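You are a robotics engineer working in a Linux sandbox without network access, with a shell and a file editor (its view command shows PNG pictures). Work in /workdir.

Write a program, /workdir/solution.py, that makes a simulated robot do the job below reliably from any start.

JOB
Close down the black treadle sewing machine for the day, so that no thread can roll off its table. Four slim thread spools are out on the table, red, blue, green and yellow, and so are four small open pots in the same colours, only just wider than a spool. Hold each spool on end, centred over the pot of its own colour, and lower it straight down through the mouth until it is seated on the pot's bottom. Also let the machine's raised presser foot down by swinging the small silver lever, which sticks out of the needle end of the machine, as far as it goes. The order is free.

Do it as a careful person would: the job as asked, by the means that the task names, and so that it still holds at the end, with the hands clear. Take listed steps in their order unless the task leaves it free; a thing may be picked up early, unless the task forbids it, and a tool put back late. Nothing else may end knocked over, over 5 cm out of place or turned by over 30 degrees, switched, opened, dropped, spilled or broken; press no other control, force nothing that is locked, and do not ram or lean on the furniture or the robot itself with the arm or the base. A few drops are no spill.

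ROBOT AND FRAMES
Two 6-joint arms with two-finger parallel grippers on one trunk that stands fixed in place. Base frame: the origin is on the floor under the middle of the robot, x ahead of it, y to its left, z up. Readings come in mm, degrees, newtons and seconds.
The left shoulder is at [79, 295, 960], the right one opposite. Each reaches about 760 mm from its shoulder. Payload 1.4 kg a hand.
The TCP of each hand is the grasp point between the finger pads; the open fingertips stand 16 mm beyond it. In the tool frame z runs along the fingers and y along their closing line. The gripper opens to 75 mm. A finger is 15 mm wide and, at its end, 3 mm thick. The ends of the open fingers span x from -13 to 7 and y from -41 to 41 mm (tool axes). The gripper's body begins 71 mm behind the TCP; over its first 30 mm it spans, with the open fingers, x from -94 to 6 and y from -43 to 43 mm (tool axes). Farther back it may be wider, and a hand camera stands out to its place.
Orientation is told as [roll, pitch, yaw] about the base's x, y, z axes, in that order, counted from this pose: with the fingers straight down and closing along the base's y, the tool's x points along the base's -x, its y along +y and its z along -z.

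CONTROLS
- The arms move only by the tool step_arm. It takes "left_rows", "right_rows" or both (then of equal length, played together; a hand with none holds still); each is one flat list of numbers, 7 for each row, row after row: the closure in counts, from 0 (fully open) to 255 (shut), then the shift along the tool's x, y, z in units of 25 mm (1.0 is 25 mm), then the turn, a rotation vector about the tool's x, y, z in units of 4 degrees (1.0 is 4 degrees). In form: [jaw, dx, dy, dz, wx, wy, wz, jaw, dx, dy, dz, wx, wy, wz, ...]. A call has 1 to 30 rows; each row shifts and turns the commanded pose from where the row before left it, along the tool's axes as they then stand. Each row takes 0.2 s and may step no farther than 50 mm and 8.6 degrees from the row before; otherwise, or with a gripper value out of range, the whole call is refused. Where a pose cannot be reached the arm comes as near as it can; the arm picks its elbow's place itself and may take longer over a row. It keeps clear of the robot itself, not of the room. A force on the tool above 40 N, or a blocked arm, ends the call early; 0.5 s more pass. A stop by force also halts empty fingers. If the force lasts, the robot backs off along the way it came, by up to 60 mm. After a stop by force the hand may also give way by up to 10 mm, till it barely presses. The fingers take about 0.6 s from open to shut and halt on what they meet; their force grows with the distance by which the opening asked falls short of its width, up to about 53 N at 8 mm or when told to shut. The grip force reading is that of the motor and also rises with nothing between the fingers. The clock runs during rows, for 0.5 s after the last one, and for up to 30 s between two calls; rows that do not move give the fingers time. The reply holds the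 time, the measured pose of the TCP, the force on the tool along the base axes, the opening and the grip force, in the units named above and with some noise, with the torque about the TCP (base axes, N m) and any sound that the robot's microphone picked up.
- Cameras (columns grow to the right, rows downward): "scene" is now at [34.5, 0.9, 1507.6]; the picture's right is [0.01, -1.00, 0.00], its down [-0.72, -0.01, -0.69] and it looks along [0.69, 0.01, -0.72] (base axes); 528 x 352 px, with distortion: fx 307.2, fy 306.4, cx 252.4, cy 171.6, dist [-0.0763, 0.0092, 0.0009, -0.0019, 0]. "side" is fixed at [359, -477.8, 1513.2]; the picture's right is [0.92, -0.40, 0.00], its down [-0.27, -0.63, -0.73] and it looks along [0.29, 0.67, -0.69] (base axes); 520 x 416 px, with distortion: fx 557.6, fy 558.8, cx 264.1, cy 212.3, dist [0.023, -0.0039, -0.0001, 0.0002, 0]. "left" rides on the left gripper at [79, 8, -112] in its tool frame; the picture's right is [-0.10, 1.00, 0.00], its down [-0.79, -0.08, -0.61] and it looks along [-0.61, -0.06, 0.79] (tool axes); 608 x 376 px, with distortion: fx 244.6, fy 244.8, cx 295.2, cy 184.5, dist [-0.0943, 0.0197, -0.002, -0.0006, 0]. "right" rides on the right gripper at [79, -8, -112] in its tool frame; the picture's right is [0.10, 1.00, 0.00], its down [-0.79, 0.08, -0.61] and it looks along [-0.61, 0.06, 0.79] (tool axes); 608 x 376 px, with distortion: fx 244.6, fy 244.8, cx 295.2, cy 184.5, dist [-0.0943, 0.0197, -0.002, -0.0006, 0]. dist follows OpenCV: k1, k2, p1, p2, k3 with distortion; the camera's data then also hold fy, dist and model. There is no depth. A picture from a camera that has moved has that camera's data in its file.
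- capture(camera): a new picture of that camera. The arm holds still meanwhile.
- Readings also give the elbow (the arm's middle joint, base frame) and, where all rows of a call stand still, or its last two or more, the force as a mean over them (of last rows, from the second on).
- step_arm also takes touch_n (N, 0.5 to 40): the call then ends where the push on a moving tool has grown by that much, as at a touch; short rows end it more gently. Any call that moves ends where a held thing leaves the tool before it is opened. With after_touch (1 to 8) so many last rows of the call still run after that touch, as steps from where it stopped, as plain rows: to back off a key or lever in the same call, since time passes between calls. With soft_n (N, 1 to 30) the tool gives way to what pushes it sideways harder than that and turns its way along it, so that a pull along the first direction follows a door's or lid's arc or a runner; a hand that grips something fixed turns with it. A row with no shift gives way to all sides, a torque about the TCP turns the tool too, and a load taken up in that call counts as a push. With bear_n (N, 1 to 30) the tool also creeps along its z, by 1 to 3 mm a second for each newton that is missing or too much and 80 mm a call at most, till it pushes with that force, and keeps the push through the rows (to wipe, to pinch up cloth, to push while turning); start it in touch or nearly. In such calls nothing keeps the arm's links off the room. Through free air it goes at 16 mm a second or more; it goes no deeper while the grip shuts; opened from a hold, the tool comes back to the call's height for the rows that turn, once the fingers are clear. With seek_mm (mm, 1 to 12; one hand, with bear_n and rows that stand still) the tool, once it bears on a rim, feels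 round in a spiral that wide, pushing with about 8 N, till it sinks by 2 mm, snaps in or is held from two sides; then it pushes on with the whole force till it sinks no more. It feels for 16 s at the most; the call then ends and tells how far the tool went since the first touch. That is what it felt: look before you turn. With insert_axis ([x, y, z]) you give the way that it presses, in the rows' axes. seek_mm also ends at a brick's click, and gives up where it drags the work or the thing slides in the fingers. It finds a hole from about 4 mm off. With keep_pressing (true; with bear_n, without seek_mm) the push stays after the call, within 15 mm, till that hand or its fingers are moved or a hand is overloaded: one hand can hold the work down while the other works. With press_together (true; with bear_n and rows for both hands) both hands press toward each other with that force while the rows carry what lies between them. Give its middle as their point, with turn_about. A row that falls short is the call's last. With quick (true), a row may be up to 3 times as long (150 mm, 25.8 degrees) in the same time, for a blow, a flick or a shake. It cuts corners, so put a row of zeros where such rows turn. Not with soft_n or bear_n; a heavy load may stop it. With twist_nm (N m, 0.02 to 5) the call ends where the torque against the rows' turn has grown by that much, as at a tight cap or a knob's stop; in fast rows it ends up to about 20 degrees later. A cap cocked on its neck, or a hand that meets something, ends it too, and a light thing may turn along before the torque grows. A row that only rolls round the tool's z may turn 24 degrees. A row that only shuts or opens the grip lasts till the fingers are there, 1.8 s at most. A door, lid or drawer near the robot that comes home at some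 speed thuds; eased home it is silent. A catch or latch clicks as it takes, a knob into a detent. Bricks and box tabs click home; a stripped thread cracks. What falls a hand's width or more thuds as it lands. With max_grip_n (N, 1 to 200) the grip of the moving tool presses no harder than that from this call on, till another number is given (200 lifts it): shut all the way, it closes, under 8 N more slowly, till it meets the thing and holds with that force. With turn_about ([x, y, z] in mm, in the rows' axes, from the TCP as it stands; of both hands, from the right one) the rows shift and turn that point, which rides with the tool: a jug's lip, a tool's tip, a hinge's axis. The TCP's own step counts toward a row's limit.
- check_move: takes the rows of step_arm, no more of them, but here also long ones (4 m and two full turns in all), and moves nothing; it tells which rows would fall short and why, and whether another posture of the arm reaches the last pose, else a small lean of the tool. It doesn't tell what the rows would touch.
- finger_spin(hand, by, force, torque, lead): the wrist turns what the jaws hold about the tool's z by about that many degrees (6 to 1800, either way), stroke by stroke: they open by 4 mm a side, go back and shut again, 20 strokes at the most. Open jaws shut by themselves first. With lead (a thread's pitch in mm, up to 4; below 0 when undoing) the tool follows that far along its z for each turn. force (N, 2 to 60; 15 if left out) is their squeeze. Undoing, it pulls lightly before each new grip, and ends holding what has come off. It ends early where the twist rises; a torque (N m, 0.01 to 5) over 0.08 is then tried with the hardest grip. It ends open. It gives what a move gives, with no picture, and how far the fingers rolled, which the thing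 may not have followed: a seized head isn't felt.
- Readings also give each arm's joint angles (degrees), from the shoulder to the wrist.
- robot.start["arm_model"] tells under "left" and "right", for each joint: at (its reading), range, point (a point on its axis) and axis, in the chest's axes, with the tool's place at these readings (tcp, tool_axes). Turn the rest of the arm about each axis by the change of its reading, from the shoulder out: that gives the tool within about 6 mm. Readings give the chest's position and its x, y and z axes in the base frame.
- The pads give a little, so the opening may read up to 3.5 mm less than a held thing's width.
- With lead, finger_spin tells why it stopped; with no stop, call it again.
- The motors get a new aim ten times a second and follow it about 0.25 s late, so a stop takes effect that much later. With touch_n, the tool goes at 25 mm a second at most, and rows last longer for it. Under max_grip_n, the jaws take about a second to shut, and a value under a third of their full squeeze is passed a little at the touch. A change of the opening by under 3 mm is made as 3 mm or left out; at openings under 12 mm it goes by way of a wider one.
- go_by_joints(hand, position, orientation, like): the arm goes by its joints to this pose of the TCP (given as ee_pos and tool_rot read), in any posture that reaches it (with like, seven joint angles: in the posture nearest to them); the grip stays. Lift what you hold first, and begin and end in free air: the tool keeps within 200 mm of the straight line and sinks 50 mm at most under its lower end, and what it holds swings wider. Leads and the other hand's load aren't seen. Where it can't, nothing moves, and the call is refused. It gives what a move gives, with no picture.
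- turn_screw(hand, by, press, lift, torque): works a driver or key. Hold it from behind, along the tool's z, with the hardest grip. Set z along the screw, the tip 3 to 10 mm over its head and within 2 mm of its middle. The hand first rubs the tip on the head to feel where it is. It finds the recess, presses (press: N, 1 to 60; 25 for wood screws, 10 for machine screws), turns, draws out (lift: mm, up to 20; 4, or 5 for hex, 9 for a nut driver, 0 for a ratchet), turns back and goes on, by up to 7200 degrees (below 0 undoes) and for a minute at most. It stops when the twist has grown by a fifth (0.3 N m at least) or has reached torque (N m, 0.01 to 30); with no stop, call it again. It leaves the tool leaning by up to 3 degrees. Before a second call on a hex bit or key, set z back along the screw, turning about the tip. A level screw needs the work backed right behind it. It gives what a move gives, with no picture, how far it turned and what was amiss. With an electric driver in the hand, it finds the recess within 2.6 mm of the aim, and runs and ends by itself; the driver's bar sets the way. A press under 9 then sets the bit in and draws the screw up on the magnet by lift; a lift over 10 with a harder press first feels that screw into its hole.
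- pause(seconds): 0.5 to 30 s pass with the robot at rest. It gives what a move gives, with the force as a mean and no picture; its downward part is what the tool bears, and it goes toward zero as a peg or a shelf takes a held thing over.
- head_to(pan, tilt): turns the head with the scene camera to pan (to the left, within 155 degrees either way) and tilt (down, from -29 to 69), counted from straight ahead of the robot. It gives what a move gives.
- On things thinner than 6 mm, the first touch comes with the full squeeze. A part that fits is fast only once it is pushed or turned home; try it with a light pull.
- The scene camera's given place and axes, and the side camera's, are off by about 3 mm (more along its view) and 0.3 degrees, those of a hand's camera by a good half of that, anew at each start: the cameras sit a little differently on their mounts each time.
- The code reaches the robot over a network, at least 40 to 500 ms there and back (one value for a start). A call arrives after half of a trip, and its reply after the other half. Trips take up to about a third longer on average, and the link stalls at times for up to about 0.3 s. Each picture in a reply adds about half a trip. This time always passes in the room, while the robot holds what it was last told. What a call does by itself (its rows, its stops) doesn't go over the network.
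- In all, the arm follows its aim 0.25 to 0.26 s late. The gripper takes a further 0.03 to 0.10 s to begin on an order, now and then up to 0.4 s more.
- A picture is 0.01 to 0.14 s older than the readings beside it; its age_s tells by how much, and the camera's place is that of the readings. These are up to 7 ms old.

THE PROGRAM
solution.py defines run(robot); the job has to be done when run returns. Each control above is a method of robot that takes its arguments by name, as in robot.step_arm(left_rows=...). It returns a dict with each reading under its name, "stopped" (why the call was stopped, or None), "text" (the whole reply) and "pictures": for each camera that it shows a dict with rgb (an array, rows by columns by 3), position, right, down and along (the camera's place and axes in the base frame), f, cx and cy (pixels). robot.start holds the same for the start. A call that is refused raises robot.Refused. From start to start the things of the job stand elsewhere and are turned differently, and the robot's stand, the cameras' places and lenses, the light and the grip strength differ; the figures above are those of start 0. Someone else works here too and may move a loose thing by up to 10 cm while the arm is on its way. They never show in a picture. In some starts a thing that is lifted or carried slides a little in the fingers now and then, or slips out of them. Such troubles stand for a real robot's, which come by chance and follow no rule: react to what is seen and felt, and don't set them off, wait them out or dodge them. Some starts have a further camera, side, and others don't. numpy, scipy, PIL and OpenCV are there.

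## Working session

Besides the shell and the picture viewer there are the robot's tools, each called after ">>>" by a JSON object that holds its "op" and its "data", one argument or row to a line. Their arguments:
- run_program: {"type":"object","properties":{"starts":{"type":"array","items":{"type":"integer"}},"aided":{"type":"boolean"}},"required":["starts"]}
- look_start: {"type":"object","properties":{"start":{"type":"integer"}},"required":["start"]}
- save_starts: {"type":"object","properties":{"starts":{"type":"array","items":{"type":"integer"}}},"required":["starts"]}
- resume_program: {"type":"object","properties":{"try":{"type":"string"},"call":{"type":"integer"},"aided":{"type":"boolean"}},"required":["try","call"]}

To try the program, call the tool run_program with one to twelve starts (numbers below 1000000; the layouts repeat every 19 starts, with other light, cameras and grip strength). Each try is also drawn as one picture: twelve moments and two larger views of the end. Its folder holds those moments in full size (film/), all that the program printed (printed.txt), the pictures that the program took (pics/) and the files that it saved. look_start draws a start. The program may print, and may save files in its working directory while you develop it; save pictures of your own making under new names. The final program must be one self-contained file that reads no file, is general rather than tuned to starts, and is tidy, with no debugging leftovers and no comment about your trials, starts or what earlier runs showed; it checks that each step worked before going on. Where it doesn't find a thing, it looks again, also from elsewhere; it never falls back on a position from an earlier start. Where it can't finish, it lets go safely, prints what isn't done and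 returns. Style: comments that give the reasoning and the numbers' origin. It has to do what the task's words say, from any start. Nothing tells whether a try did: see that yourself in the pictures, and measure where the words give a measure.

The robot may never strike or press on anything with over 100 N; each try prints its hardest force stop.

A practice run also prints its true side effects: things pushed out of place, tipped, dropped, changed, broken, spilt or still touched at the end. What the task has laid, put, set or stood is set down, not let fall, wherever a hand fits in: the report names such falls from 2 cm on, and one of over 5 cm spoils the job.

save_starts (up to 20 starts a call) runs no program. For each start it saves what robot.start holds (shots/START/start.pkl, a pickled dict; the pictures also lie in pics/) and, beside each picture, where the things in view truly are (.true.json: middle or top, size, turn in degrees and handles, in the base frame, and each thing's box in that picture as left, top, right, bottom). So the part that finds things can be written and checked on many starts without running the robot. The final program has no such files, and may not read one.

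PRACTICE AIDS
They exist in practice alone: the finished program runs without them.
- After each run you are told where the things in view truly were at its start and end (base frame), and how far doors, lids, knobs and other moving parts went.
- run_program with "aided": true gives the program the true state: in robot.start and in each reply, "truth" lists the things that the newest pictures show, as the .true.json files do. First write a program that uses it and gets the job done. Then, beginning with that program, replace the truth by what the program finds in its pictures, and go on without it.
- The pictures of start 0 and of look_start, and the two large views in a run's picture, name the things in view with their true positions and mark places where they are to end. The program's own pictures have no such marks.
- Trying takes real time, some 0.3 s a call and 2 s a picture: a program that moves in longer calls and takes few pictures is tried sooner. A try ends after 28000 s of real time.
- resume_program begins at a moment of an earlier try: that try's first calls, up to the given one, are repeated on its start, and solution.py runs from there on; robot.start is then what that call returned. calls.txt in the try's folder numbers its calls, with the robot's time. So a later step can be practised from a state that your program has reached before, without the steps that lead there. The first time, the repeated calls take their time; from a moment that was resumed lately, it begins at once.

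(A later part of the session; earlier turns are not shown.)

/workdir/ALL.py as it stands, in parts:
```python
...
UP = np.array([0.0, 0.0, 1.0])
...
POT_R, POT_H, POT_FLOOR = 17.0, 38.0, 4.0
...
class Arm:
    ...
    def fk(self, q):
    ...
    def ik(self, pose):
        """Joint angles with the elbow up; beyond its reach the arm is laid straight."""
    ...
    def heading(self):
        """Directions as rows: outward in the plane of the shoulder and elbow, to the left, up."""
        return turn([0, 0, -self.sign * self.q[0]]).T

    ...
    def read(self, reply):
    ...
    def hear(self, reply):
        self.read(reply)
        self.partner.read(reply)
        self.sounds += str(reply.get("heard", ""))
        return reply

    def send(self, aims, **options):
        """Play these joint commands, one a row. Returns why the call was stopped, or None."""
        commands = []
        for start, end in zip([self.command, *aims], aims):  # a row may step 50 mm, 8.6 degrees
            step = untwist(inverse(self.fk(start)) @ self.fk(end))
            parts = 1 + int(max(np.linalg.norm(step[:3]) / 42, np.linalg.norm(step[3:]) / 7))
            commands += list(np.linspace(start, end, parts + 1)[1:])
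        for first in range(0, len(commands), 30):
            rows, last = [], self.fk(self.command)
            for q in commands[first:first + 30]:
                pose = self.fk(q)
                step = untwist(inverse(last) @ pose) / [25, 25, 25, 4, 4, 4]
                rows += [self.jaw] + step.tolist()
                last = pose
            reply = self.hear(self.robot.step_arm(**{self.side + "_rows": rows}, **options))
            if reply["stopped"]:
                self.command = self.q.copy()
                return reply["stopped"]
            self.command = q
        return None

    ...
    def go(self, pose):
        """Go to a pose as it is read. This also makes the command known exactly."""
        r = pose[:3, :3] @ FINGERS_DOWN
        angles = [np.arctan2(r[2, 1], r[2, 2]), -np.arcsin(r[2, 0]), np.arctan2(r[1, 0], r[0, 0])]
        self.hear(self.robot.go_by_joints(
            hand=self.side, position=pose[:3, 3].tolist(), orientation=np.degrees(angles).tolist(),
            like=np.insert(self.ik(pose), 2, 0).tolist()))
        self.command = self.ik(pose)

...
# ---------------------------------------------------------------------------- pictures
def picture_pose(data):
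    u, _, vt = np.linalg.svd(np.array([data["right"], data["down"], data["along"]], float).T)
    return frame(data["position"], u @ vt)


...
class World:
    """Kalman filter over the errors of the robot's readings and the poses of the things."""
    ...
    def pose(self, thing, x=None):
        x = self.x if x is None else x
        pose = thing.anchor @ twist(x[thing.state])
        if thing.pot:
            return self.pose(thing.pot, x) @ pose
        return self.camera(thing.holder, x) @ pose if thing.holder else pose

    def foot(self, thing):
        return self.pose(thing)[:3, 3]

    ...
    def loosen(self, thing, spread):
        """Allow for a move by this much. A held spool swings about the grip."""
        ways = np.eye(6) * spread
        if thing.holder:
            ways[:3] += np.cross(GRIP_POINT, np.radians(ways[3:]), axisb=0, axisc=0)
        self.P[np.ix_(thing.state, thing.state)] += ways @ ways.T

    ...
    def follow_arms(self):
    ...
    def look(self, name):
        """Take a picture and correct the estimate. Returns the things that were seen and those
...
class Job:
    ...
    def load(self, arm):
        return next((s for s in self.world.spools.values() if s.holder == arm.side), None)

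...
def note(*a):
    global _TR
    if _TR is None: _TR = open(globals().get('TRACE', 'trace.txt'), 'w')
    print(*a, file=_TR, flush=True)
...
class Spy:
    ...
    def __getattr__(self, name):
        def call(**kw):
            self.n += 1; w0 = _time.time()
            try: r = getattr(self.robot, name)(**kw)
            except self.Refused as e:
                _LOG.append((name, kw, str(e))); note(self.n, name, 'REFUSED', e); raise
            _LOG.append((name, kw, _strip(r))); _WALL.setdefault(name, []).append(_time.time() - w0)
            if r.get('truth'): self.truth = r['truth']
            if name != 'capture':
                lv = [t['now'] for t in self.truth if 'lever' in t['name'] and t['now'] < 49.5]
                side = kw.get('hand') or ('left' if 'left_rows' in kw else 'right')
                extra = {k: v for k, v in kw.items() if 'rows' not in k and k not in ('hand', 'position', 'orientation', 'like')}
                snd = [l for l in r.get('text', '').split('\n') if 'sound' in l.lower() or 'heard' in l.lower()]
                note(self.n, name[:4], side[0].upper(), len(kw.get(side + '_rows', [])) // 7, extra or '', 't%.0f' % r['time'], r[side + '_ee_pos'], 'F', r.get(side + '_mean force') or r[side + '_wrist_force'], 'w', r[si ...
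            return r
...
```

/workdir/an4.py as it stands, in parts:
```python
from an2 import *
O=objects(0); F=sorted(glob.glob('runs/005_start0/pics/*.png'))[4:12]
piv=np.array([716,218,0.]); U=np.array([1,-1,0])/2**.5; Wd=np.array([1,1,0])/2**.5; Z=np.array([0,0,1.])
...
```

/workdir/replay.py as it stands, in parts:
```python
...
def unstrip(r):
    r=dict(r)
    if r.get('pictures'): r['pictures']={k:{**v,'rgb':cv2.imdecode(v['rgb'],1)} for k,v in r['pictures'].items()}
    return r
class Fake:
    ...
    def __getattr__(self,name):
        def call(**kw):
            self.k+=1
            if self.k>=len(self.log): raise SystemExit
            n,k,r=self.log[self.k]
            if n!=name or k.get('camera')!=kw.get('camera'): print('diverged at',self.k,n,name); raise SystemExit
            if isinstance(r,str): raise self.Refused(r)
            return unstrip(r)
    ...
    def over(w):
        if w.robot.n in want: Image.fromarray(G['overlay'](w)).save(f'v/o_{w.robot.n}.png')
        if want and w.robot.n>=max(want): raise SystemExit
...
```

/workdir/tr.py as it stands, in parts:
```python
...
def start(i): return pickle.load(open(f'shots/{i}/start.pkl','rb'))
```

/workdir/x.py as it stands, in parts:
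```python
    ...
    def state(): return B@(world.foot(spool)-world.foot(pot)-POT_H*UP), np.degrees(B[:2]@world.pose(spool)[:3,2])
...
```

```bash
cd /workdir; d=runs/026_start225655; ls $d/pics | grep png | tr '\n' ' '; echo; cat $d/pics/$(ls $d/pics | grep json | sed -n 20p); echo; python3 - <<'E'
import pickle
L=pickle.load(open('/workdir/runs/027_start225655/log.pkl','rb'))
print([k for k in L[0][2]]); print({k:v for k,v in L[1][2].items() if k not in('text','truth')})
for n,k,r in L[:10]:
    if n=='capture': print({kk:vv for kk,vv in list(r['pictures'].values())[0].items() if kk!='rgb'}); break
E
grep -c capture $d/calls.txt; wc -l $d/calls.txt; cat src/a_geometry.py | sed -n 1,150p
```

```text
000_left.png 000_right.png 000_scene.png 000_side.png 007_scene.png 008_scene.png 009_scene.png 014_right.png 020_left.png 024_left.png 025_right.png 027_left.png 030_left.png 031_right.png 035_left.png 036_right.png 040_left.png 041_right.png 044_left.png 045_right.png 047_left.png 048_right.png 054_left.png 055_right.png 058_left.png 059_right.png 061_left.png 062_right.png 067_left.png 068_right.png 072_left.png 078_right.png 082_right.png 083_left.png 085_right.png 088_right.png 089_left.png 091_right.png 092_left.png 094_right.png 095_left.png 100_right.png 101_left.png 105_right.png 106_left.png 108_right.png 109_left.png 114_right.png 115_left.png 118_right.png 119_left.png 121_right.png 122_left.png 126_right.png 127_left.png 132_right.png 137_left.png 140_left.png 141_right.png 143_left.png 146_left.png 147_right.png 149_left.png 150_right.png 154_left.png 155_right.png 158_left.png 159_right.png 162_left.png 163_right.png 165_left.png 166_right.png 168_left.png 169_right.png 171_left.png 172_right.png 175_left.png 176_right.png 180_left.png 181_right.png 184_left.png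 185_right.png 187_left.png 188_right.png 190_left.png 191_right.png 195_left.png 196_right.png 199_left.png 205_right.png 208_right.png 209_left.png 211_right.png 213_right.png 215_left.png 218_right.png 219_left.png 224_right.png 225_left.png 227_right.png 228_left.png 230_right.png 231_left.png 236_right.png 237_left.png 239_right.png 240_left.png 242_right.png 243_left.png 246_right.png 247_left.png 255_left.png 261_left.png 264_left.png 266_left.png 268_left.png 270_left.png 273_left.png 275_left.png 277_left.png 279_left.png 281_left.png 291_scene.png 292_scene.png 
{"position": [185.1, -175.0, 930.3], "right": [-0.7576, 0.651, -0.0467], "down": [0.2155, 0.3171, 0.9235], "along": [0.6161, 0.6896, -0.3806], "f": 244.6, "cx": 295.2, "cy": 184.5, "fy": 244.8, "dist": [-0.0943, 0.0197, -0.002, -0.0006, 0], "model": "radial", "age_s": 0.032}
['stopped', 'text', 'time', 'left_ee_pos', 'left_tool_rot', 'left_wrist_force', 'left_moment', 'left_grip_width', 'left_finger_force', 'left_joint angles', 'left_elbow', 'right_ee_pos', 'right_tool_rot', 'right_wrist_force', 'right_moment', 'right_grip_width', 'right_finger_force', 'right_joint angles', 'right_elbow', 'chest position', 'chest axes', 'head pan, tilt', 'truth', 'pictures', 'arm_model']
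{'stopped': None, 'time': 1.5, 'left_ee_pos': [254.4, 468.6, 1022.5], 'left_tool_rot': [0.6, 0.2, -0.1], 'left_wrist_force': [-0.2, 0.1, 0.5], 'left_mean force': [0.19, -0.38, 0.09], 'left_moment': [0.0, -0.01, -0.03], 'left_grip_width': 75.0, 'left_finger_force': 0.1, 'left_joint angles': [-34.9, 4.7, 0.0, 90.0, 85.1, 90.6, -35.0], 'left_elbow': [94.1, 323.9, 1223.0], 'right_ee_pos': [259.7, -87.5, 1000.5], 'right_tool_rot': [-0.2, -0.4, 0.1], 'right_wrist_force': [-0.7, -0.1, 1.1], 'right_mean force': [-0.16, -0.03, -0.12], 'right_moment': [0.03, 0.0, -0.01], 'right_grip_width': 75.0, 'right_finger_force': 0.0, 'right_joint angles': [41.3, 11.3, 0.0, 87.5, 81.1, 90.4, 41.2], 'right_elbow': [114.0, -253.0, 1219.0], "left joints allow a turn about the tool's z of": [80.0, -160.0], 'chest position': [0.0, 0.0, 960.0], 'chest axes': [[1.0, 0.0, 0.0], [0.0, 1.0, 0.0], [0.0, 0.0, 1.0]], 'head pan, tilt': [-20.0, 54.1], 'pictures': {}}
{'position': array([ 3.1000e+01, -1.0000e-01,  1.5021e+03]), 'right': array([-0.0015, -1.    ,  0.    ]), 'down': array([-0.7669,  0.0011, -0.6417]), 'along': array([ 0.6417, -0.001 , -0.7669]), 'f': 294.3, 'cx': 252.4, 'cy': 171.6, 'fy': 293.5, 'dist': array([-0.0763,  0.0092,  0.0009, -0.0019,  0.    ]), 'model': 'radial', 'age_s': 0.047}
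120
253 runs/026_start225655/calls.txt
"""Put four thread spools into their pots and let the sewing machine's presser foot down.

The arms' readings are some millimetres and degrees off, and a spool has only about 1 mm of
play in its pot. So one Kalman filter holds the places of the things together with the errors
of the arms and cameras, and every picture corrects it by the outlines of the things in view.
The arms move in short legs with a look after each. Units are mm, degrees and newtons.
"""
import contextlib
import functools
import itertools

import cv2
import numpy as np

UP = np.array([0.0, 0.0, 1.0])

# ---------------------------------------------------------------------------- the things
# Sizes measured on the things themselves. Round things are given as rings (radius, height).
TABLE = 760.0
TABLE_LOGS = np.array([5.35, 5.3, 5.13])  # logs of its red, green and blue in a neutral camera
COLOURS = ("red", "blue", "green", "yellow")
SPOOL_R, SPOOL_H = 12.5, 56.0
POT_R, POT_H, POT_FLOOR = 17.0, 38.0, 4.0
RINGS = {
    "spool": np.array([[9.4, 3.0], [12.35, 6.2], [12.35, 50.2], [9.4, 53.5]]),  # the thread
    "core": np.array([[6.5, 53.0], [6.5, 56.0]]),                             # its pale tube
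    "pot": np.array([[15.5, 0.6], [16.45, 38.3]]),
}
MOUTH_R = 15.2
GRIP_POINT = np.array([0, 0, 46.0])  # where the pads have a spool
JAR_R, JAR_H, JAR_RIM_R, JAR_RIM_H = 63.0, 255.0, 50.0, 251.0

# The machine's frame lies on the table under the lever's pivot: x runs along the machine to
# the hand wheel, y to its back. Boxes are (lowest corner, highest corner).
BED_X, BED_Y, BED_H = (-33.0, 343.0), (-117.0, 63.0), 3.0
GOLD_ROWS_Y = (-103.0, 49.0)
TABLE_FRONT = -300.0
BARE_TABLE = np.array(list(itertools.product(range(-200, 250, 12), range(-280, -130, 12), [0.0])))
MACHINE_BOXES = np.array([
    [[-33, -117, 0], [343, 63, 5]],      # bed
    [[120, -115, 0], [200, -55, 20]],    # bobbin on its slide
    [[20, -48, 0], [48, -2, 87]],        # needle and presser foot
    [[9, -52, 87], [55, 8, 230]],        # head
    [[17, -78, 114], [50, -52, 200]],    # tension knob and take-up arm
    [[55, -55, 130], [400, 10, 235]],    # arm and hand wheel
    [[235, -75, 0], [345, 30, 200]],     # pillar and stitch dial
    [[-135, 5, 0], [-30, 150, 80]],      # ball of rags
    [[-15, -76, 64], [4, 5, 135]],       # the lever, wherever it stands
], float)
# The lever turns about x. With the foot down its paddle lies level, this far from the pivot;
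# with the foot raised it is swung down by 50 degrees.
PIVOT, PADDLE = np.array([-6.0, 0, 114]), np.array([0, -63.2, 16.5])
PADDLE_HALF, LEVER_SWING = np.array([8, 11, 3.0]), 50.0


class Trouble(Exception):
    """A step did not work; the text says what was seen or felt."""


# ---------------------------------------------------------------------------- poses
def unit(v):
    return v / (np.linalg.norm(v, axis=-1, keepdims=True) + 1e-12)


def ramp(x, low, high):
    return np.clip((x - low) / (high - low), 0, 1)


def turn(vector):
    """Rotation matrix of a rotation vector in degrees."""
    return cv2.Rodrigues(np.radians(np.asarray(vector, float)))[0]


def frame(position, rotation=np.eye(3)):
    pose = np.eye(4)
    pose[:3, :3], pose[:3, 3] = rotation, position
    return pose


def inverse(pose):
    return frame(-pose[:3, :3].T @ pose[:3, 3], pose[:3, :3].T)


def twist(v):
    """Pose of a shift and a rotation vector."""
    return frame(v[:3], turn(v[3:]))


def untwist(pose):
    r = pose[:3, :3]
    sine = np.array([r[2, 1] - r[1, 2], r[0, 2] - r[2, 0], r[1, 0] - r[0, 1]]) / 2
    angle = np.arctan2(np.linalg.norm(sine), (np.trace(r) - 1) / 2)
    return np.r_[pose[:3, 3], np.degrees(angle) * sine / max(np.linalg.norm(sine), 1e-15)]


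def apply(pose, points):
    return points @ pose[:3, :3].T + pose[:3, 3]


def shifted(pose, by):
    return frame(pose[:3, 3] + by, pose[:3, :3])


def turn_onto(a, b):
    """The least rotation that takes direction a to direction b."""
    axis = np.cross(a, b)
    return turn(unit(axis) * np.degrees(np.arctan2(np.linalg.norm(axis), a @ b)))


def jacobian(function, x, columns):
    base = function(x)
    result = np.zeros((len(base), len(x)))
    for k in columns:
        nudged = x.copy()
        nudged[k] += 1e-3
        result[:, k] = (function(nudged) - base) / 1e-3
    return base, result


FINGERS_DOWN = np.diag([-1.0, 1.0, -1.0])
LENS = {"left": np.array([79.0, 8, -112]), "right": np.array([79.0, -8, -112])}  # tool frame

# Edges that a hand's camera sees against the room, in the tool frame, with y counted from the pad.
FINGER_OUTLINE = np.array([[-34.5, 0, -22.7], [-19.6, 0, -2.7], [-0.7, 0, 16.2], [7.2, 1.2, 15.8],
                           [7.2, 5.7, -9.5], [7.2, 22.6, -50.1], [7.2, 23, -64.7]])
RACK_EDGE = np.array([[7.2, -34, -64.2], [7.2, -17, -64.2], [7.2, 0, -64.2]])


def hand_axes(yaw, pitch):
    """Tool axes with the closing line level and the fingers raised by pitch towards yaw."""
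    return turn([0, 0, yaw]) @ turn([0, -pitch, 0]) @ FINGERS_DOWN


def hand_points(side, opening):
    """Points over the hand's surface in the tool frame, by part, for this opening."""
    def box(xs, ys, zs):
        return np.array(list(itertools.product(xs, ys, zs)), float)

    def finger(sign):  # a wedge, 3 mm thick at its end and 25 mm thick at its root
        return np.vstack([
            box(np.linspace(7, -10 - 60 * t, 2 + int(3 * t)),
                sign * (opening / 2 + np.array([0, 3 + 22 * t])), [16 - 76 * t])
            for t in np.linspace(0, 1, 8)])

    return {
        "finger": finger(1), "other finger": finger(-1),
        "body": box(np.linspace(-94, 6, 5), np.linspace(-43, 43, 5), (-66, -101)),
        "wrist": box((-90, -44, -10), (-36, 0, 36), (-135, -170, -210, -250)),
        "camera": LENS[side] + box((-10, 8, 26), (-18, 0, 18), (-26, -8, 10)),
    }
```

```bash
cd /workdir; cat > rp2.py <<'E'
"""rp2.py RUNDIR STARTPKL [calls] [extra]: replay a final-build try from its pictures (joints rebuilt from camera poses)"""
import sys,glob,pickle,json,os,cv2,numpy as np
from PIL import Image
from replay import load,unstrip
d=sys.argv[1]
G=load(open(sys.argv[4]).read() if len(sys.argv)>4 else '')
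frame,inverse=G['frame'],G['inverse']
def pic(f):
    j=json.load(open(f[:-4]+'.json')); j={k:(np.array(v) if isinstance(v,list) else v) for k,v in j.items()}
    j['rgb']=np.array(Image.open(f).convert('RGB')); return j
calls=[l.split()[-1] for l in open(d+'/calls.txt')]
files=[f for f in sorted(glob.glob(d+'/pics/*.png')) if not os.path.basename(f).startswith('000')]
it=iter(files); shot={k+1:next(it) for k,c in enumerate(calls) if c=='capture'}
cam=lambda f: os.path.basename(f)[4:-4]
class Fake:
    class Refused(Exception): pass
    def __init__(s):
        p=pickle.load(open(sys.argv[2],'rb')); s.start=unstrip(p[0][2]) if isinstance(p,list) else p
        s.start.pop('truth',None)
        s.start['pictures']={c:pic(f'{d}/pics/000_{c}.png') for c in s.start['pictures']}
        s.k=0; s.state={k:v for k,v in s.start.items() if k not in('pictures','arm_model')}
        s.arms={h:G['Arm'](s,h) for h in('left','right')}
        s.mount={h:inverse(a.fk(a.q))@G['picture_pose'](s.start['pictures'][h]) for h,a in s.arms.items()}
        for h in s.mount: s.mount[h][:3,3]=G['LENS'][h]
        s.pose={h:a.fk(a.q) for h,a in s.arms.items()}
    def put(s,h,pose):
        s.pose[h]=pose; r=pose[:3,:3]@G['FINGERS_DOWN']
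        s.state[h+'_ee_pos']=pose[:3,3].round(2).tolist()
        s.state[h+'_tool_rot']=np.degrees([np.arctan2(r[2,1],r[2,2]),-np.arcsin(r[2,0]),np.arctan2(r[1,0],r[0,0])]).round(2).tolist()
        s.state[h+'_joint angles']=np.insert(s.arms[h].ik(pose),2,0).round(2).tolist()
    def __getattr__(s,name):
        def call(**kw):
            s.k+=1
            if s.k>len(calls): raise SystemExit
            if calls[s.k-1]!=name or (name=='capture' and cam(shot[s.k])!=kw['camera']):
                print('diverged at',s.k,calls[s.k-1],shot.get(s.k),name,kw.get('camera')); raise SystemExit
            if name=='capture': return {'pictures':{kw['camera']:pic(shot[s.k])}}
            h=kw.get('hand') or ('left' if 'left_rows' in kw else 'right')
            if name=='go_by_joints':
                r,p,y=kw['orientation']; t=G['turn']
                s.put(h,frame(kw['position'],t([0,0,y])@t([0,p,0])@t([r,0,0])@G['FINGERS_DOWN']))
            elif name=='step_arm':
                rows=np.array(kw[h+'_rows']).reshape(-1,7); arm=G['JOB'].arms[h]; pose=arm.fk(arm.command)
                for r in rows: pose=pose@G['twist'](r[1:]*[25,25,25,4,4,4])
                if abs(rows[:,1:]).sum()>1e-6: s.put(h,pose)
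                s.state[h+'_grip_width']=(23.0 if not G['JOB'].foot_down and sum(bool(x.pot) for x in G['JOB'].world.spools.values())<4 else 17.) if rows[-1,0]==255 else 75*(1-rows[-1,0]/255)
            k=s.k+1
            while k in shot:
                c=cam(shot[k])
                if c in s.mount: s.put(c,G['picture_pose'](json.load(open(shot[k][:-4]+'.json')))@inverse(s.mount[c]))
                k+=1
            return dict(s.state)
        return call
want=[int(x) for x in sys.argv[3].split(',') if x] if len(sys.argv)>3 else []
def over(w):
    if w.robot.n in want: Image.fromarray(G['overlay'](w)).save(f'v/o_{w.robot.n}.png')
    if want and w.robot.n>=max(want): raise SystemExit
G['OVER']=over
G['run'](Fake())
E
OMP_NUM_THREADS=1 timeout 550 python3 rp2.py runs/026_start225655 runs/027_start225655/log.pkl; grep -v "step\|go_b" replay.txt | cut -c1-230 | tail -70
```

```text
diverged at 42 step_arm None capture left
== clear_hands
== survey
5 head R 0 {'pan': 0, 'tilt': 50} t0 [300.0, -330.0, 1000.0] F [-0.1, -0.6, -0.6] w 75.0 0.0 
7 LOOK scene M80/80 0.0s
8 LOOK scene rs22/22 bs21/22 gs21/21 ys17/19 rp32/32 bp31/31 gp31/31 yp27/27 M77/77 0.1s
   est rs[471.8 134.5 760. ] bs[584.8  37.7 760. ] gs[605.8 -22.4 760. ] ys[ 687.6 -107.9  760. ] rp[455.1  64.8 760. ] bp[493.7   1.8 760. ] gp[539.  -35.7 760. ] yp[ 640.6 -134.1  760. ] M [713.8 145.7 760. ] jar [ 783.5 -235.8 
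12 LOOK right rs45/45 gs17/17 ys30/31 rp80/80 gp26/26 yp60/61 M37/38 dcam [ 0.1 -0.7  1.1 -0.5 -0.5 -1.4] 0.3s
== take left red spool -21.9 30
17 LOOK left rs66/76 bs27/30 rp103/108 bp75/80 gp56/56 yp38/39 M53/53 dcam [-3.1 -2.7  1.6  2.2  1.8 -0.9] 0.3s
20 LOOK left rs89/104 bs37/38 gs8/8 rp132/139 bp82/91 gp66/71 yp52/52 M69/69 dcam [-1.3  0.3  0.6  0.1  0.  -0. ] 0.2s
21 LOOK right rs46/46 gs15/15 ys31/31 rp79/80 gp27/27 yp61/62 M36/37 dcam [ 0.2 -0.5  0.5 -0.1 -0.   0. ] 0.2s
23 LOOK left rs96/106 bs36/37 rp136/140 bp81/90 gp66/71 yp24/27 M51/51 dcam [ 0.3  0.6  0.2 -0.1  0.1 -0. ] 0.2s
25 LOOK left rs84/106 bs29/34 rp135/140 bp73/79 gp52/58 M36/36 dcam [-0.5  1.  -0.3 -0.  -0.1 -0. ] 0.2s
26 LOOK right rs32/32 gs16/16 ys31/31 rp81/81 gp27/27 yp60/61 M35/37 dcam [ 0.1 -0.2  0.4 -0.  -0.   0. ] 0.2s
29 LOOK left rs90/106 bs20/27 gs45/46 ys16/16 rp128/140 bp91/99 gp73/74 yp74/76 M35/35 dcam [ 0.  -0.6 -0.6  0.2  0.1  0. ] | rel [-13.1  70.1  25.3] tilt [-0.2 -0.3] inhand [-1.2 -0.3 -0.1] 0.2s
30 LOOK right rs36/36 gs15/15 ys29/31 rp81/81 gp27/27 yp60/61 M37/38 dcam [ 0.1 -0.2  0.3 -0.  -0.   0. ] | rel [-12.8  70.1  25.2] tilt [-0.5 -0.3] inhand [-1.1 -0.3 -0. ] 0.2s
== put left red spool red pot
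33 LOOK left rs88/99 bs50/56 gs?6/7 ys40/41 rp110/131 bp79/80 gp27/27 M52/52 dcam [ 1.9 -0.6  0.1 -0.1 -0.1  0.1] | rel [ 0.4  1.9 23.6] tilt [0.1 0.5] inhand [-1.4 -0.2 -0.6] 0.2s
34 LOOK right rs36/43 gs14/14 ys28/32 rp81/81 gp27/27 yp60/61 M36/38 dcam [-0.  -0.   0.2 -0.  -0.   0. ] | rel [ 0.5  1.9 23.3] tilt [0.2 0.5] inhand [-1.4 -0.2 -0.5] 0.2s
== enter left red spool red pot
36 LOOK left rs73/84 bs51/61 ys26/27 rp105/118 bp72/74 gp23/23 M53/53 dcam [ 0.5  0.1 -0.  -0.  -0.1  0.1] | rel [2.8 0.9 7.7] tilt [-6.8 -0. ] inhand [-1.5 -0.1 -0.5] 0.2s
37 LOOK right rs34/34 gs14/14 ys29/32 rp72/72 gp27/27 yp59/60 M36/38 dcam [ 0.2 -0.   0.3 -0.  -0.   0. ] | rel [3.6 0.8 7.3] tilt [-7.1 -0. ] inhand [-1.5 -0.1 -0.2] 0.2s
39 LOOK left rs73/83 bs51/60 ys28/29 rp98/117 bp74/74 gp22/22 M52/52 dcam [ 0.6 -0.  -0.2  0.   0.1  0.1] | rel [ 2.9 -0.7  6.7] tilt [-6.9  0.4] inhand [-1.6 -0.1 -0.3] 0.2s
40 LOOK right rs33/33 gs14/14 ys29/32 rp71/71 gp27/27 yp59/61 M35/38 dcam [ 0.1 -0.1  0.3 -0.  -0.   0. ] | rel [ 3.2 -0.7  6.5] tilt [-7.   0.4] inhand [-1.7 -0.1 -0.1] 0.2s
   est rs[455.5  63.3 806.1] bs[580.   39.5 760. ] gs[601.2 -20.1 760. ] ys[ 682.4 -104.1  760. ] rp[452.1  65.6 760. ] bp[491.1   4.1 760. ] gp[535.1 -32.9 760. ] yp[ 635.5 -129.7  760. ] M [707.3 147.  760. ] jar [ 775.1 -229.4 
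```

```bash
cd /workdir; cat > x7.py <<'E'

def _enter(self, arm, spool, pot, watch):
    import __main__ as M
    fake = self.robot.robot; world = self.world
    note('== enter (from log)', spool.name)
    def step():
        arm.hear(self.robot.step_arm(**{arm.side + '_rows': [arm.jaw, 0, 0, 0, 0, 0, 0]})); arm.command = arm.q.copy(); world.follow_arms()
    def place(): return arm.heading() @ (world.foot(spool) - world.foot(pot) - POT_H * UP)
    while True:
        n = 0
        while M.calls[fake.k] == 'step_arm': step(); n += 1
        if n >= 3: world.loosen(pot, 3 * World.STANDING)
        while M.calls[fake.k] == 'capture': world.look(M.cam(M.shot[fake.k + 1]))
        note('      steps', n, 'pot', world.foot(pot), 'spool', world.foot(spool))
        if n >= 3:
            if -4.5 < place()[2] < -2.5:
                step(); world.loosen(pot, 2 * World.STANDING)
                while M.calls[fake.k] == 'capture': world.look(M.cam(M.shot[fake.k + 1]))
            if place()[2] < -4.5: return
Job.enter = _enter
E
OMP_NUM_THREADS=1 timeout 550 python3 rp2.py runs/026_start225655 runs/027_start225655/log.pkl "" x7.py; grep -v " step \|go_b" replay.txt | cut -c1-230 | tail -n +24 | tail -60
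```

```text
diverged at 245 step_arm None capture left
147 LOOK right bs24/24 gs10/10 ys44/44 bp67/67 gp36/36 yp72/74 M22/22 dcam [ 0.  0.  0.  0. -0. -0.] | rel [ 2.8 -0.   3.9] tilt [-7.2 -0.9] inhand [-3.   0.3 -0.8] 0.2s
      steps 1 pot [494.    5.4 760. ] spool [496.3   3.8 801.9]
151 LOOK left rs23/25 bs47/57 rp20/20 bp49/93 yp26/38 M77/80 MOVED ['bs'] dcam [ 0.4  0.2 -0.1 -0.  -0.1  0.1] | rel [ -5.7  -0.9 -11.1] tilt [-0.4  0.2] inhand [-1.8  0.2  0.7] 0.5s
152 LOOK right bs9/14 gs10/10 ys44/44 bp41/41 gp25/25 yp70/73 M22/22 dcam [ 0.   0.1  0.1  0.  -0.  -0. ] | rel [ -7.1  -0.9 -11.3] tilt [2.5 0. ] inhand [-2.6  0.2  1.7] 0.2s
      steps 3 pot [486.3  10.1 760. ] spool [480.   13.5 786.7]
154 LOOK left rs18/25 bs46/50 ys19/19 rp14/14 bp79/94 gp14/14 M78/80 MOVED ['bp'] dcam [ 0.2  0.4  0.3 -0.   0.1 -0. ] | rel [ -8.   -0.1 -13.1] tilt [-5.2 -0.3] inhand [-2.7  0.2  1.5] 0.4s
155 LOOK right bs13/13 gs10/10 ys45/45 bp42/42 gp24/24 yp69/72 M22/22 dcam [ 0.   0.1  0.1  0.   0.  -0. ] | rel [ -3.5  -0.4 -13.1] tilt [-8.2 -0.1] inhand [-3.2  0.1  2.3] 0.2s
157 LOOK left rs?4/22 bs36/42 ys14/14 bp84/95 gp31/36 M76/80 MOVED ['bp'] dcam [ 0.2  0.5  0.5 -0.1 -0.1  0.1] | rel [ -2.6  -0.2 -21.2] tilt [-7.   0.2] inhand [-3.1  0.1  2.2] 0.4s
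158 LOOK right bs?6/6 gs11/11 ys44/44 bp22/22 gp34/35 yp69/72 M22/22 MOVED ['gp'] dcam [-0.  0. -0.  0. -0. -0.] | rel [ -1.5  -0.3 -21.3] tilt [-7.5  0.2] inhand [-2.8  0.2  1.9] 0.5s
160 LOOK left rs?4/23 bs28/32 bp78/96 gp33/34 M78/78 dcam [ 0.1 -0.7 -0.5  0.2  0.   0.1] | rel [  4.8  -0.5 -34.4] tilt [-6.2  0.2] inhand [-2.9  0.1  2. ] 0.2s
161 LOOK right gs12/12 ys45/45 bp10/21 gp35/35 yp70/72 M22/22 dcam [ 0.  0.  0.  0. -0. -0.] | rel [  4.7  -0.5 -34.3] tilt [-6.2  0.2] inhand [-2.9  0.1  2. ] 0.2s
   est rs[452.4  70.9 763.9] bs[519.  -12.8 763.7] gs[538.1 -40.3 763.4] ys[ 686.2 -101.1  760. ] rp[451.7  72.1 760. ] bp[515.4  -9.8 760. ] gp[537.8 -40.4 760. ] yp[ 639.5 -126.7  760. ] M [709.  151.4 760. ] jar [ 780.9 -226.3 
== confirm_seated blue spool ['left', 'right']
164 LOOK left bs22/26 gs18/19 ys43/43 bp90/96 gp34/39 yp51/53 M80/80 MOVED ['bp'] dcam [-0.2 -0.2 -0.3  0.1  0.1 -0.1] 0.4s
165 LOOK right bs?7/7 gs11/11 ys45/45 bp16/16 gp38/38 yp72/74 M22/22 dcam [ 0.  0.  0.  0. -0. -0.] 0.2s
168 LOOK left rs18/34 bs21/21 gs?10/23 ys51/51 rp17/18 bp49/54 gp28/35 yp78/78 M37/39 dcam [-3.9  0.  -0.2 -0.1  0.  -1.3] 0.3s
== take right yellow spool 5.6 50
173 LOOK right ys64/75 yp34/35 M74/74 dcam [-0.1 -0.3 -0.4  0.1  0.1 -0. ] 0.1s
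176 LOOK right ys79/89 yp20/24 M29/29 dcam [ 0.2 -0.5 -0.8  0.2  0.2 -0. ] 0.1s
177 LOOK left rs21/22 bs17/17 gs11/11 ys49/50 rp25/25 bp57/60 gp?6/9 yp78/78 M38/39 dcam [ 0.2  0.2 -0.4  0.   0.   0. ] 0.3s
179 LOOK right ys83/83 yp45/59 M27/28 dcam [-0.3  0.  -0.   0.   0.   0. ] 0.2s
181 LOOK right ys70/78 yp81/96 M27/27 dcam [-0.5 -0.2  0.3 -0.1 -0.2 -0. ] 0.1s
182 LOOK left rs21/22 bs16/17 gs11/12 ys35/35 rp25/25 bp52/56 gp?7/9 yp78/78 M38/40 dcam [ 0.1  0.2 -0.1  0.  -0.   0.1] 0.3s
185 LOOK right ys97/106 M31/31 dcam [-0.1 -0.5 -0.4  0.2  0.  -0. ] | rel [53.1 10.  21.8] tilt [-0.4 -0.4] inhand [-3.6  0.1  2.3] 0.1s
186 LOOK left rs21/22 bs16/16 gs10/11 ys18/22 rp24/24 bp48/56 gp?4/11 yp78/78 M38/39 dcam [ 0.3  0.2 -0.2  0.   0.   0.1] | rel [53.3 10.2 21.1] tilt [-0.2 -0.5] inhand [-3.6  0.1  2.6] 0.3s
== put right yellow spool yellow pot
190 LOOK right gs8/8 ys95/104 yp89/93 M72/72 dcam [ 0.   0.1 -0.5  0.1 -0.2  0. ] | rel [-0.9 -0.7 23.3] tilt [0.3 0.1] inhand [-3.8  0.   2.6] 0.2s
191 LOOK left rs21/22 bs16/16 gs11/11 ys40/40 rp24/24 bp51/59 gp9/11 yp78/78 M38/40 dcam [ 0.1  0.1 -0.1  0.   0.   0. ] | rel [-0.4 -0.6 23.1] tilt [0.2 0.1] inhand [-3.9  0.1  3. ] 0.3s
== enter (from log) yellow spool
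193 LOOK right gs?7/7 ys97/104 yp105/106 M74/74 dcam [ 0.4 -0.   0.3 -0.1 -0.  -0.1] | rel [ 4.9 -1.2  8.5] tilt [-7.4  0.1] inhand [-3.8  0.   3. ] 0.2s
194 LOOK left rs22/22 bs16/16 gs11/11 ys32/32 rp23/24 bp55/60 gp8/11 yp71/71 M38/40 dcam [ 0.   0.1  0.   0.  -0.   0. ] | rel [ 5.  -1.2  8.4] tilt [-7.4  0.1] inhand [-3.8  0.   3.1] 0.3s
      steps 1 pot [ 640.1 -126.3  760. ] spool [ 645.3 -126.1  806.4]
196 LOOK right gs?7/7 ys90/94 gp?3/6 yp99/100 M73/73 dcam [ 1.1  0.2 -0.3  0.   0.   0.1] | rel [ 4.5 -0.5  5.7] tilt [-7.3 -0.2] inhand [-4.   0.   3.1] 0.2s
197 LOOK left rs22/22 bs16/16 gs11/11 ys29/29 rp21/24 bp51/60 gp9/11 yp68/68 M38/40 dcam [ 0.   0.1  0.1  0.  -0.   0. ] | rel [ 4.5 -0.5  5.7] tilt [-7.2 -0.2] inhand [-4.1  0.   3.2] 0.3s
      steps 1 pot [ 640.1 -126.5  760. ] spool [ 644.6 -125.8  803.7]
201 LOOK right gs11/11 ys60/63 gp14/21 yp89/97 M66/66 dcam [-0.1  0.4  0.2 -0.  -0.  -0.1] | rel [  0.6  -0.1 -10.2] tilt [-5.3  0.1] inhand [-4.1  0.   3.3] 0.2s
202 LOOK left rs22/22 bs16/16 gs11/11 ys14/14 rp20/25 bp62/63 gp10/12 yp41/41 M38/40 dcam [0.1 0.1 0.  0.  0.  0. ] | rel [  0.9  -0.1 -10.2] tilt [-5.4  0.1] inhand [-4.1  0.   3.3] 0.3s
      steps 3 pot [ 633.3 -129.4  760. ] spool [ 634.1 -129.3  787.8]
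204 LOOK right gs11/12 ys45/45 gp28/32 yp89/97 M67/67 dcam [-0.3  0.2  0.2 -0.  -0.2 -0.1] | rel [ -0.7   0.  -22.4] tilt [ 0.5 -0.1] inhand [-4.   0.   3.4] 0.2s
205 LOOK left rs22/22 bs16/16 gs11/11 ys?6/6 rp18/24 bp57/60 gp?5/12 yp26/26 M38/40 dcam [-0.   0.1  0.   0.   0.   0. ] | rel [ -0.2   0.  -22.5] tilt [ 0.5 -0.1] inhand [-4.   0.   3.4] 0.3s
207 LOOK right gs12/12 ys27/29 gp36/39 yp87/97 M63/63 dcam [ 0.2  0.2 -0.4  0.1 -0.1  0.1] | rel [  1.2   0.  -34.3] tilt [-0.7  0.3] inhand [-3.9  0.   3.5] 0.2s
208 LOOK left rs22/22 bs16/16 gs11/11 rp16/25 bp59/60 gp21/23 yp26/26 M38/40 dcam [ 0.   0.   0.1 -0.  -0.   0. ] | rel [  0.9  -0.  -34.2] tilt [-0.7  0.3] inhand [-3.9  0.   3.5] 0.2s
   est rs[452.4  70.6 763.9] bs[521.8 -12.9 763.9] gs[539.5 -39.7 763.4] ys[ 633.5 -130.7  763.8] rp[452.   71.7 760. ] bp[521.  -13.1 760. ] gp[538.7 -40.3 760. ] yp[ 632.7 -130.9  760. ] M [708.7 151.5 760. ] jar [ 781.7 -226.1 
== confirm_seated yellow spool ['right', 'left']
211 LOOK right gs11/11 ys25/27 gp19/20 yp89/96 M71/71 dcam [-0.2 -0.  -0.1  0.  -0.  -0. ] 0.2s
212 LOOK left rs21/23 bs15/16 gs11/11 ys9/9 rp24/25 bp57/62 gp?4/12 yp22/22 M37/39 dcam [ 0.  0.  0. -0. -0.  0.] 0.2s
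== lower_foot
219 LOOK left rs9/13 bs?6/7 rp53/55 bp30/36 gp18/25 yp25/25 M71/75 dcam [-3.  -0.1  0.9 -0.4 -0.1 -0.9] 0.2s
== grip_lever left (-48, np.int64(-1), np.int64(8))
224 LOOK left M22/22 dcam [ 1.  -0.7 -0.9  0.2  0.2  0.2] 0.1s
227 LOOK left M38/42 dcam [ 0.4  0.   0.2 -0.   0.   0.1] 0.1s
== swing_lever left (-48, np.int64(-1), np.int64(8))
229 LOOK left M38/38 dcam [ 0.3 -0.   0.1 -0.   0.1  0.1] 0.1s
231 LOOK left M31/31 dcam [ 0.4 -0.3 -0.5  0.2  0.1  0. ] 0.1s
233 LOOK left M35/35 dcam [ 0.  -0.1  0.  -0.   0.  -0. ] 0.1s
235 LOOK left M40/40 dcam [-0.4  0.1  0.3 -0.1  0.1 -0.1] 0.1s
237 LOOK left M77/79 dcam [-0.7 -1.  -1.7  0.5 -0.  -0.3] 0.1s
239 LOOK left M79/80 dcam [ 0.  -0.1 -0.1  0.  -0.   0. ] 0.1s
241 LOOK left M80/80 dcam [ 0.1 -0.1  0.  -0.  -0.   0. ] 0.1s
243 LOOK left M79/80 dcam [ 0.1 -0.1  0.  -0.  -0.   0. ] 0.1s
```

```bash
cd /workdir; grep -v " step \|go_b" replay.txt | cut -c1-230 | grep -B14 "^147 " ; OMP_NUM_THREADS=1 timeout 550 python3 rp2.py runs/026_start225655 runs/027_start225655/log.pkl 146,147,151,152,154,155,157,158,160,161 x7.py; python3 - <<'E'
from PIL import Image
ns=[146,151,154,157,160]
im=Image.new('RGB',(5*380,2*400))
for i,n in enumerate(ns):
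    a=Image.open(f'/workdir/v/o_{n}.png'); im.paste(a.crop((400,150,780,550)),(380*i,0))
    b=Image.open(f'/workdir/v/o_{n+1}.png'); im.paste(b.crop((400,150,780,550)),(380*i,400))
im.save('/workdir/v/m1.png')
E
```

```text
== enter (from log) blue spool
134 LOOK left rs18/22 bs69/81 bp81/117 gp26/26 M80/80 dcam [ 0.4 -0.5  0.   0.  -0.1  0.2] | rel [ 2.6 -0.8  3. ] tilt [-6.5 -0.4] inhand [-2.5  0.3 -0.5] 0.2s
135 LOOK right bs25/25 gs10/10 ys44/44 bp67/67 gp36/36 yp72/74 M22/22 dcam [ 0.1  0.1  0.1  0.  -0.   0. ] | rel [ 2.8 -0.8  3. ] tilt [-6.7 -0.4] inhand [-2.5  0.3 -0.5] 0.2s
      steps 1 pot [494.1   5.5 760. ] spool [496.    3.2 801. ]
137 LOOK left rs19/23 bs66/76 bp72/114 gp25/26 M79/80 dcam [ 0.8  0.  -0.2  0.   0.   0.1] | rel [ 0.4 -0.3  0.8] tilt [-6.5 -0.7] inhand [-2.4  0.2 -0.3] 0.2s
138 LOOK right bs23/23 gs10/10 ys44/44 bp66/66 gp36/36 yp71/73 M22/22 dcam [ 0.1  0.1  0.   0.  -0.   0. ] | rel [ 0.8 -0.3  0.8] tilt [-6.8 -0.7] inhand [-2.4  0.2 -0.3] 0.2s
      steps 1 pot [494.1   5.5 760. ] spool [494.5   4.8 798.8]
140 LOOK left rs15/16 bs75/84 ys10/10 bp81/119 gp22/23 M80/80 dcam [-0.2 -0.   0.1 -0.  -0.1 -0. ] | rel [ 3.5 -2.3  5.4] tilt [-6.9  0. ] inhand [-2.7  0.3 -0.7] 0.2s
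141 LOOK right bs26/26 gs10/10 ys44/44 bp68/68 gp36/36 yp72/74 M22/22 dcam [ 0.1  0.1  0.   0.  -0.  -0. ] | rel [ 3.7 -2.3  5.4] tilt [-7.  0.] inhand [-2.7  0.3 -0.7] 0.2s
      steps 1 pot [494.1   5.4 760. ] spool [495.7   1.4 803.4]
143 LOOK left rs16/18 bs68/81 ys11/11 bp95/117 gp24/24 M78/80 dcam [ 0.6  0.1 -0.2  0.   0.   0.1] | rel [ 2.8 -0.9  4.1] tilt [-7.1 -0.7] inhand [-2.9  0.3 -0.8] 0.2s
144 LOOK right bs24/24 gs10/10 ys44/44 bp67/67 gp36/36 yp72/74 M22/22 dcam [ 0.1  0.1  0.   0.  -0.  -0. ] | rel [ 2.8 -0.9  4.1] tilt [-7.1 -0.7] inhand [-2.9  0.3 -0.8] 0.2s
      steps 1 pot [494.    5.4 760. ] spool [495.9   3.1 802.1]
146 LOOK left rs17/21 bs68/78 ys12/13 bp89/117 gp22/22 M78/80 dcam [ 0.2  0.1 -0.  -0.  -0.   0.1] | rel [ 2.8 -0.   3.9] tilt [-7.2 -0.9] inhand [-3.   0.3 -0.8] 0.2s
147 LOOK right bs24/24 gs10/10 ys44/44 bp67/67 gp36/36 yp72/74 M22/22 dcam [ 0.  0.  0.  0. -0. -0.] | rel [ 2.8 -0.   3.9] tilt [-7.2 -0.9] inhand [-3.   0.3 -0.8] 0.2s
```

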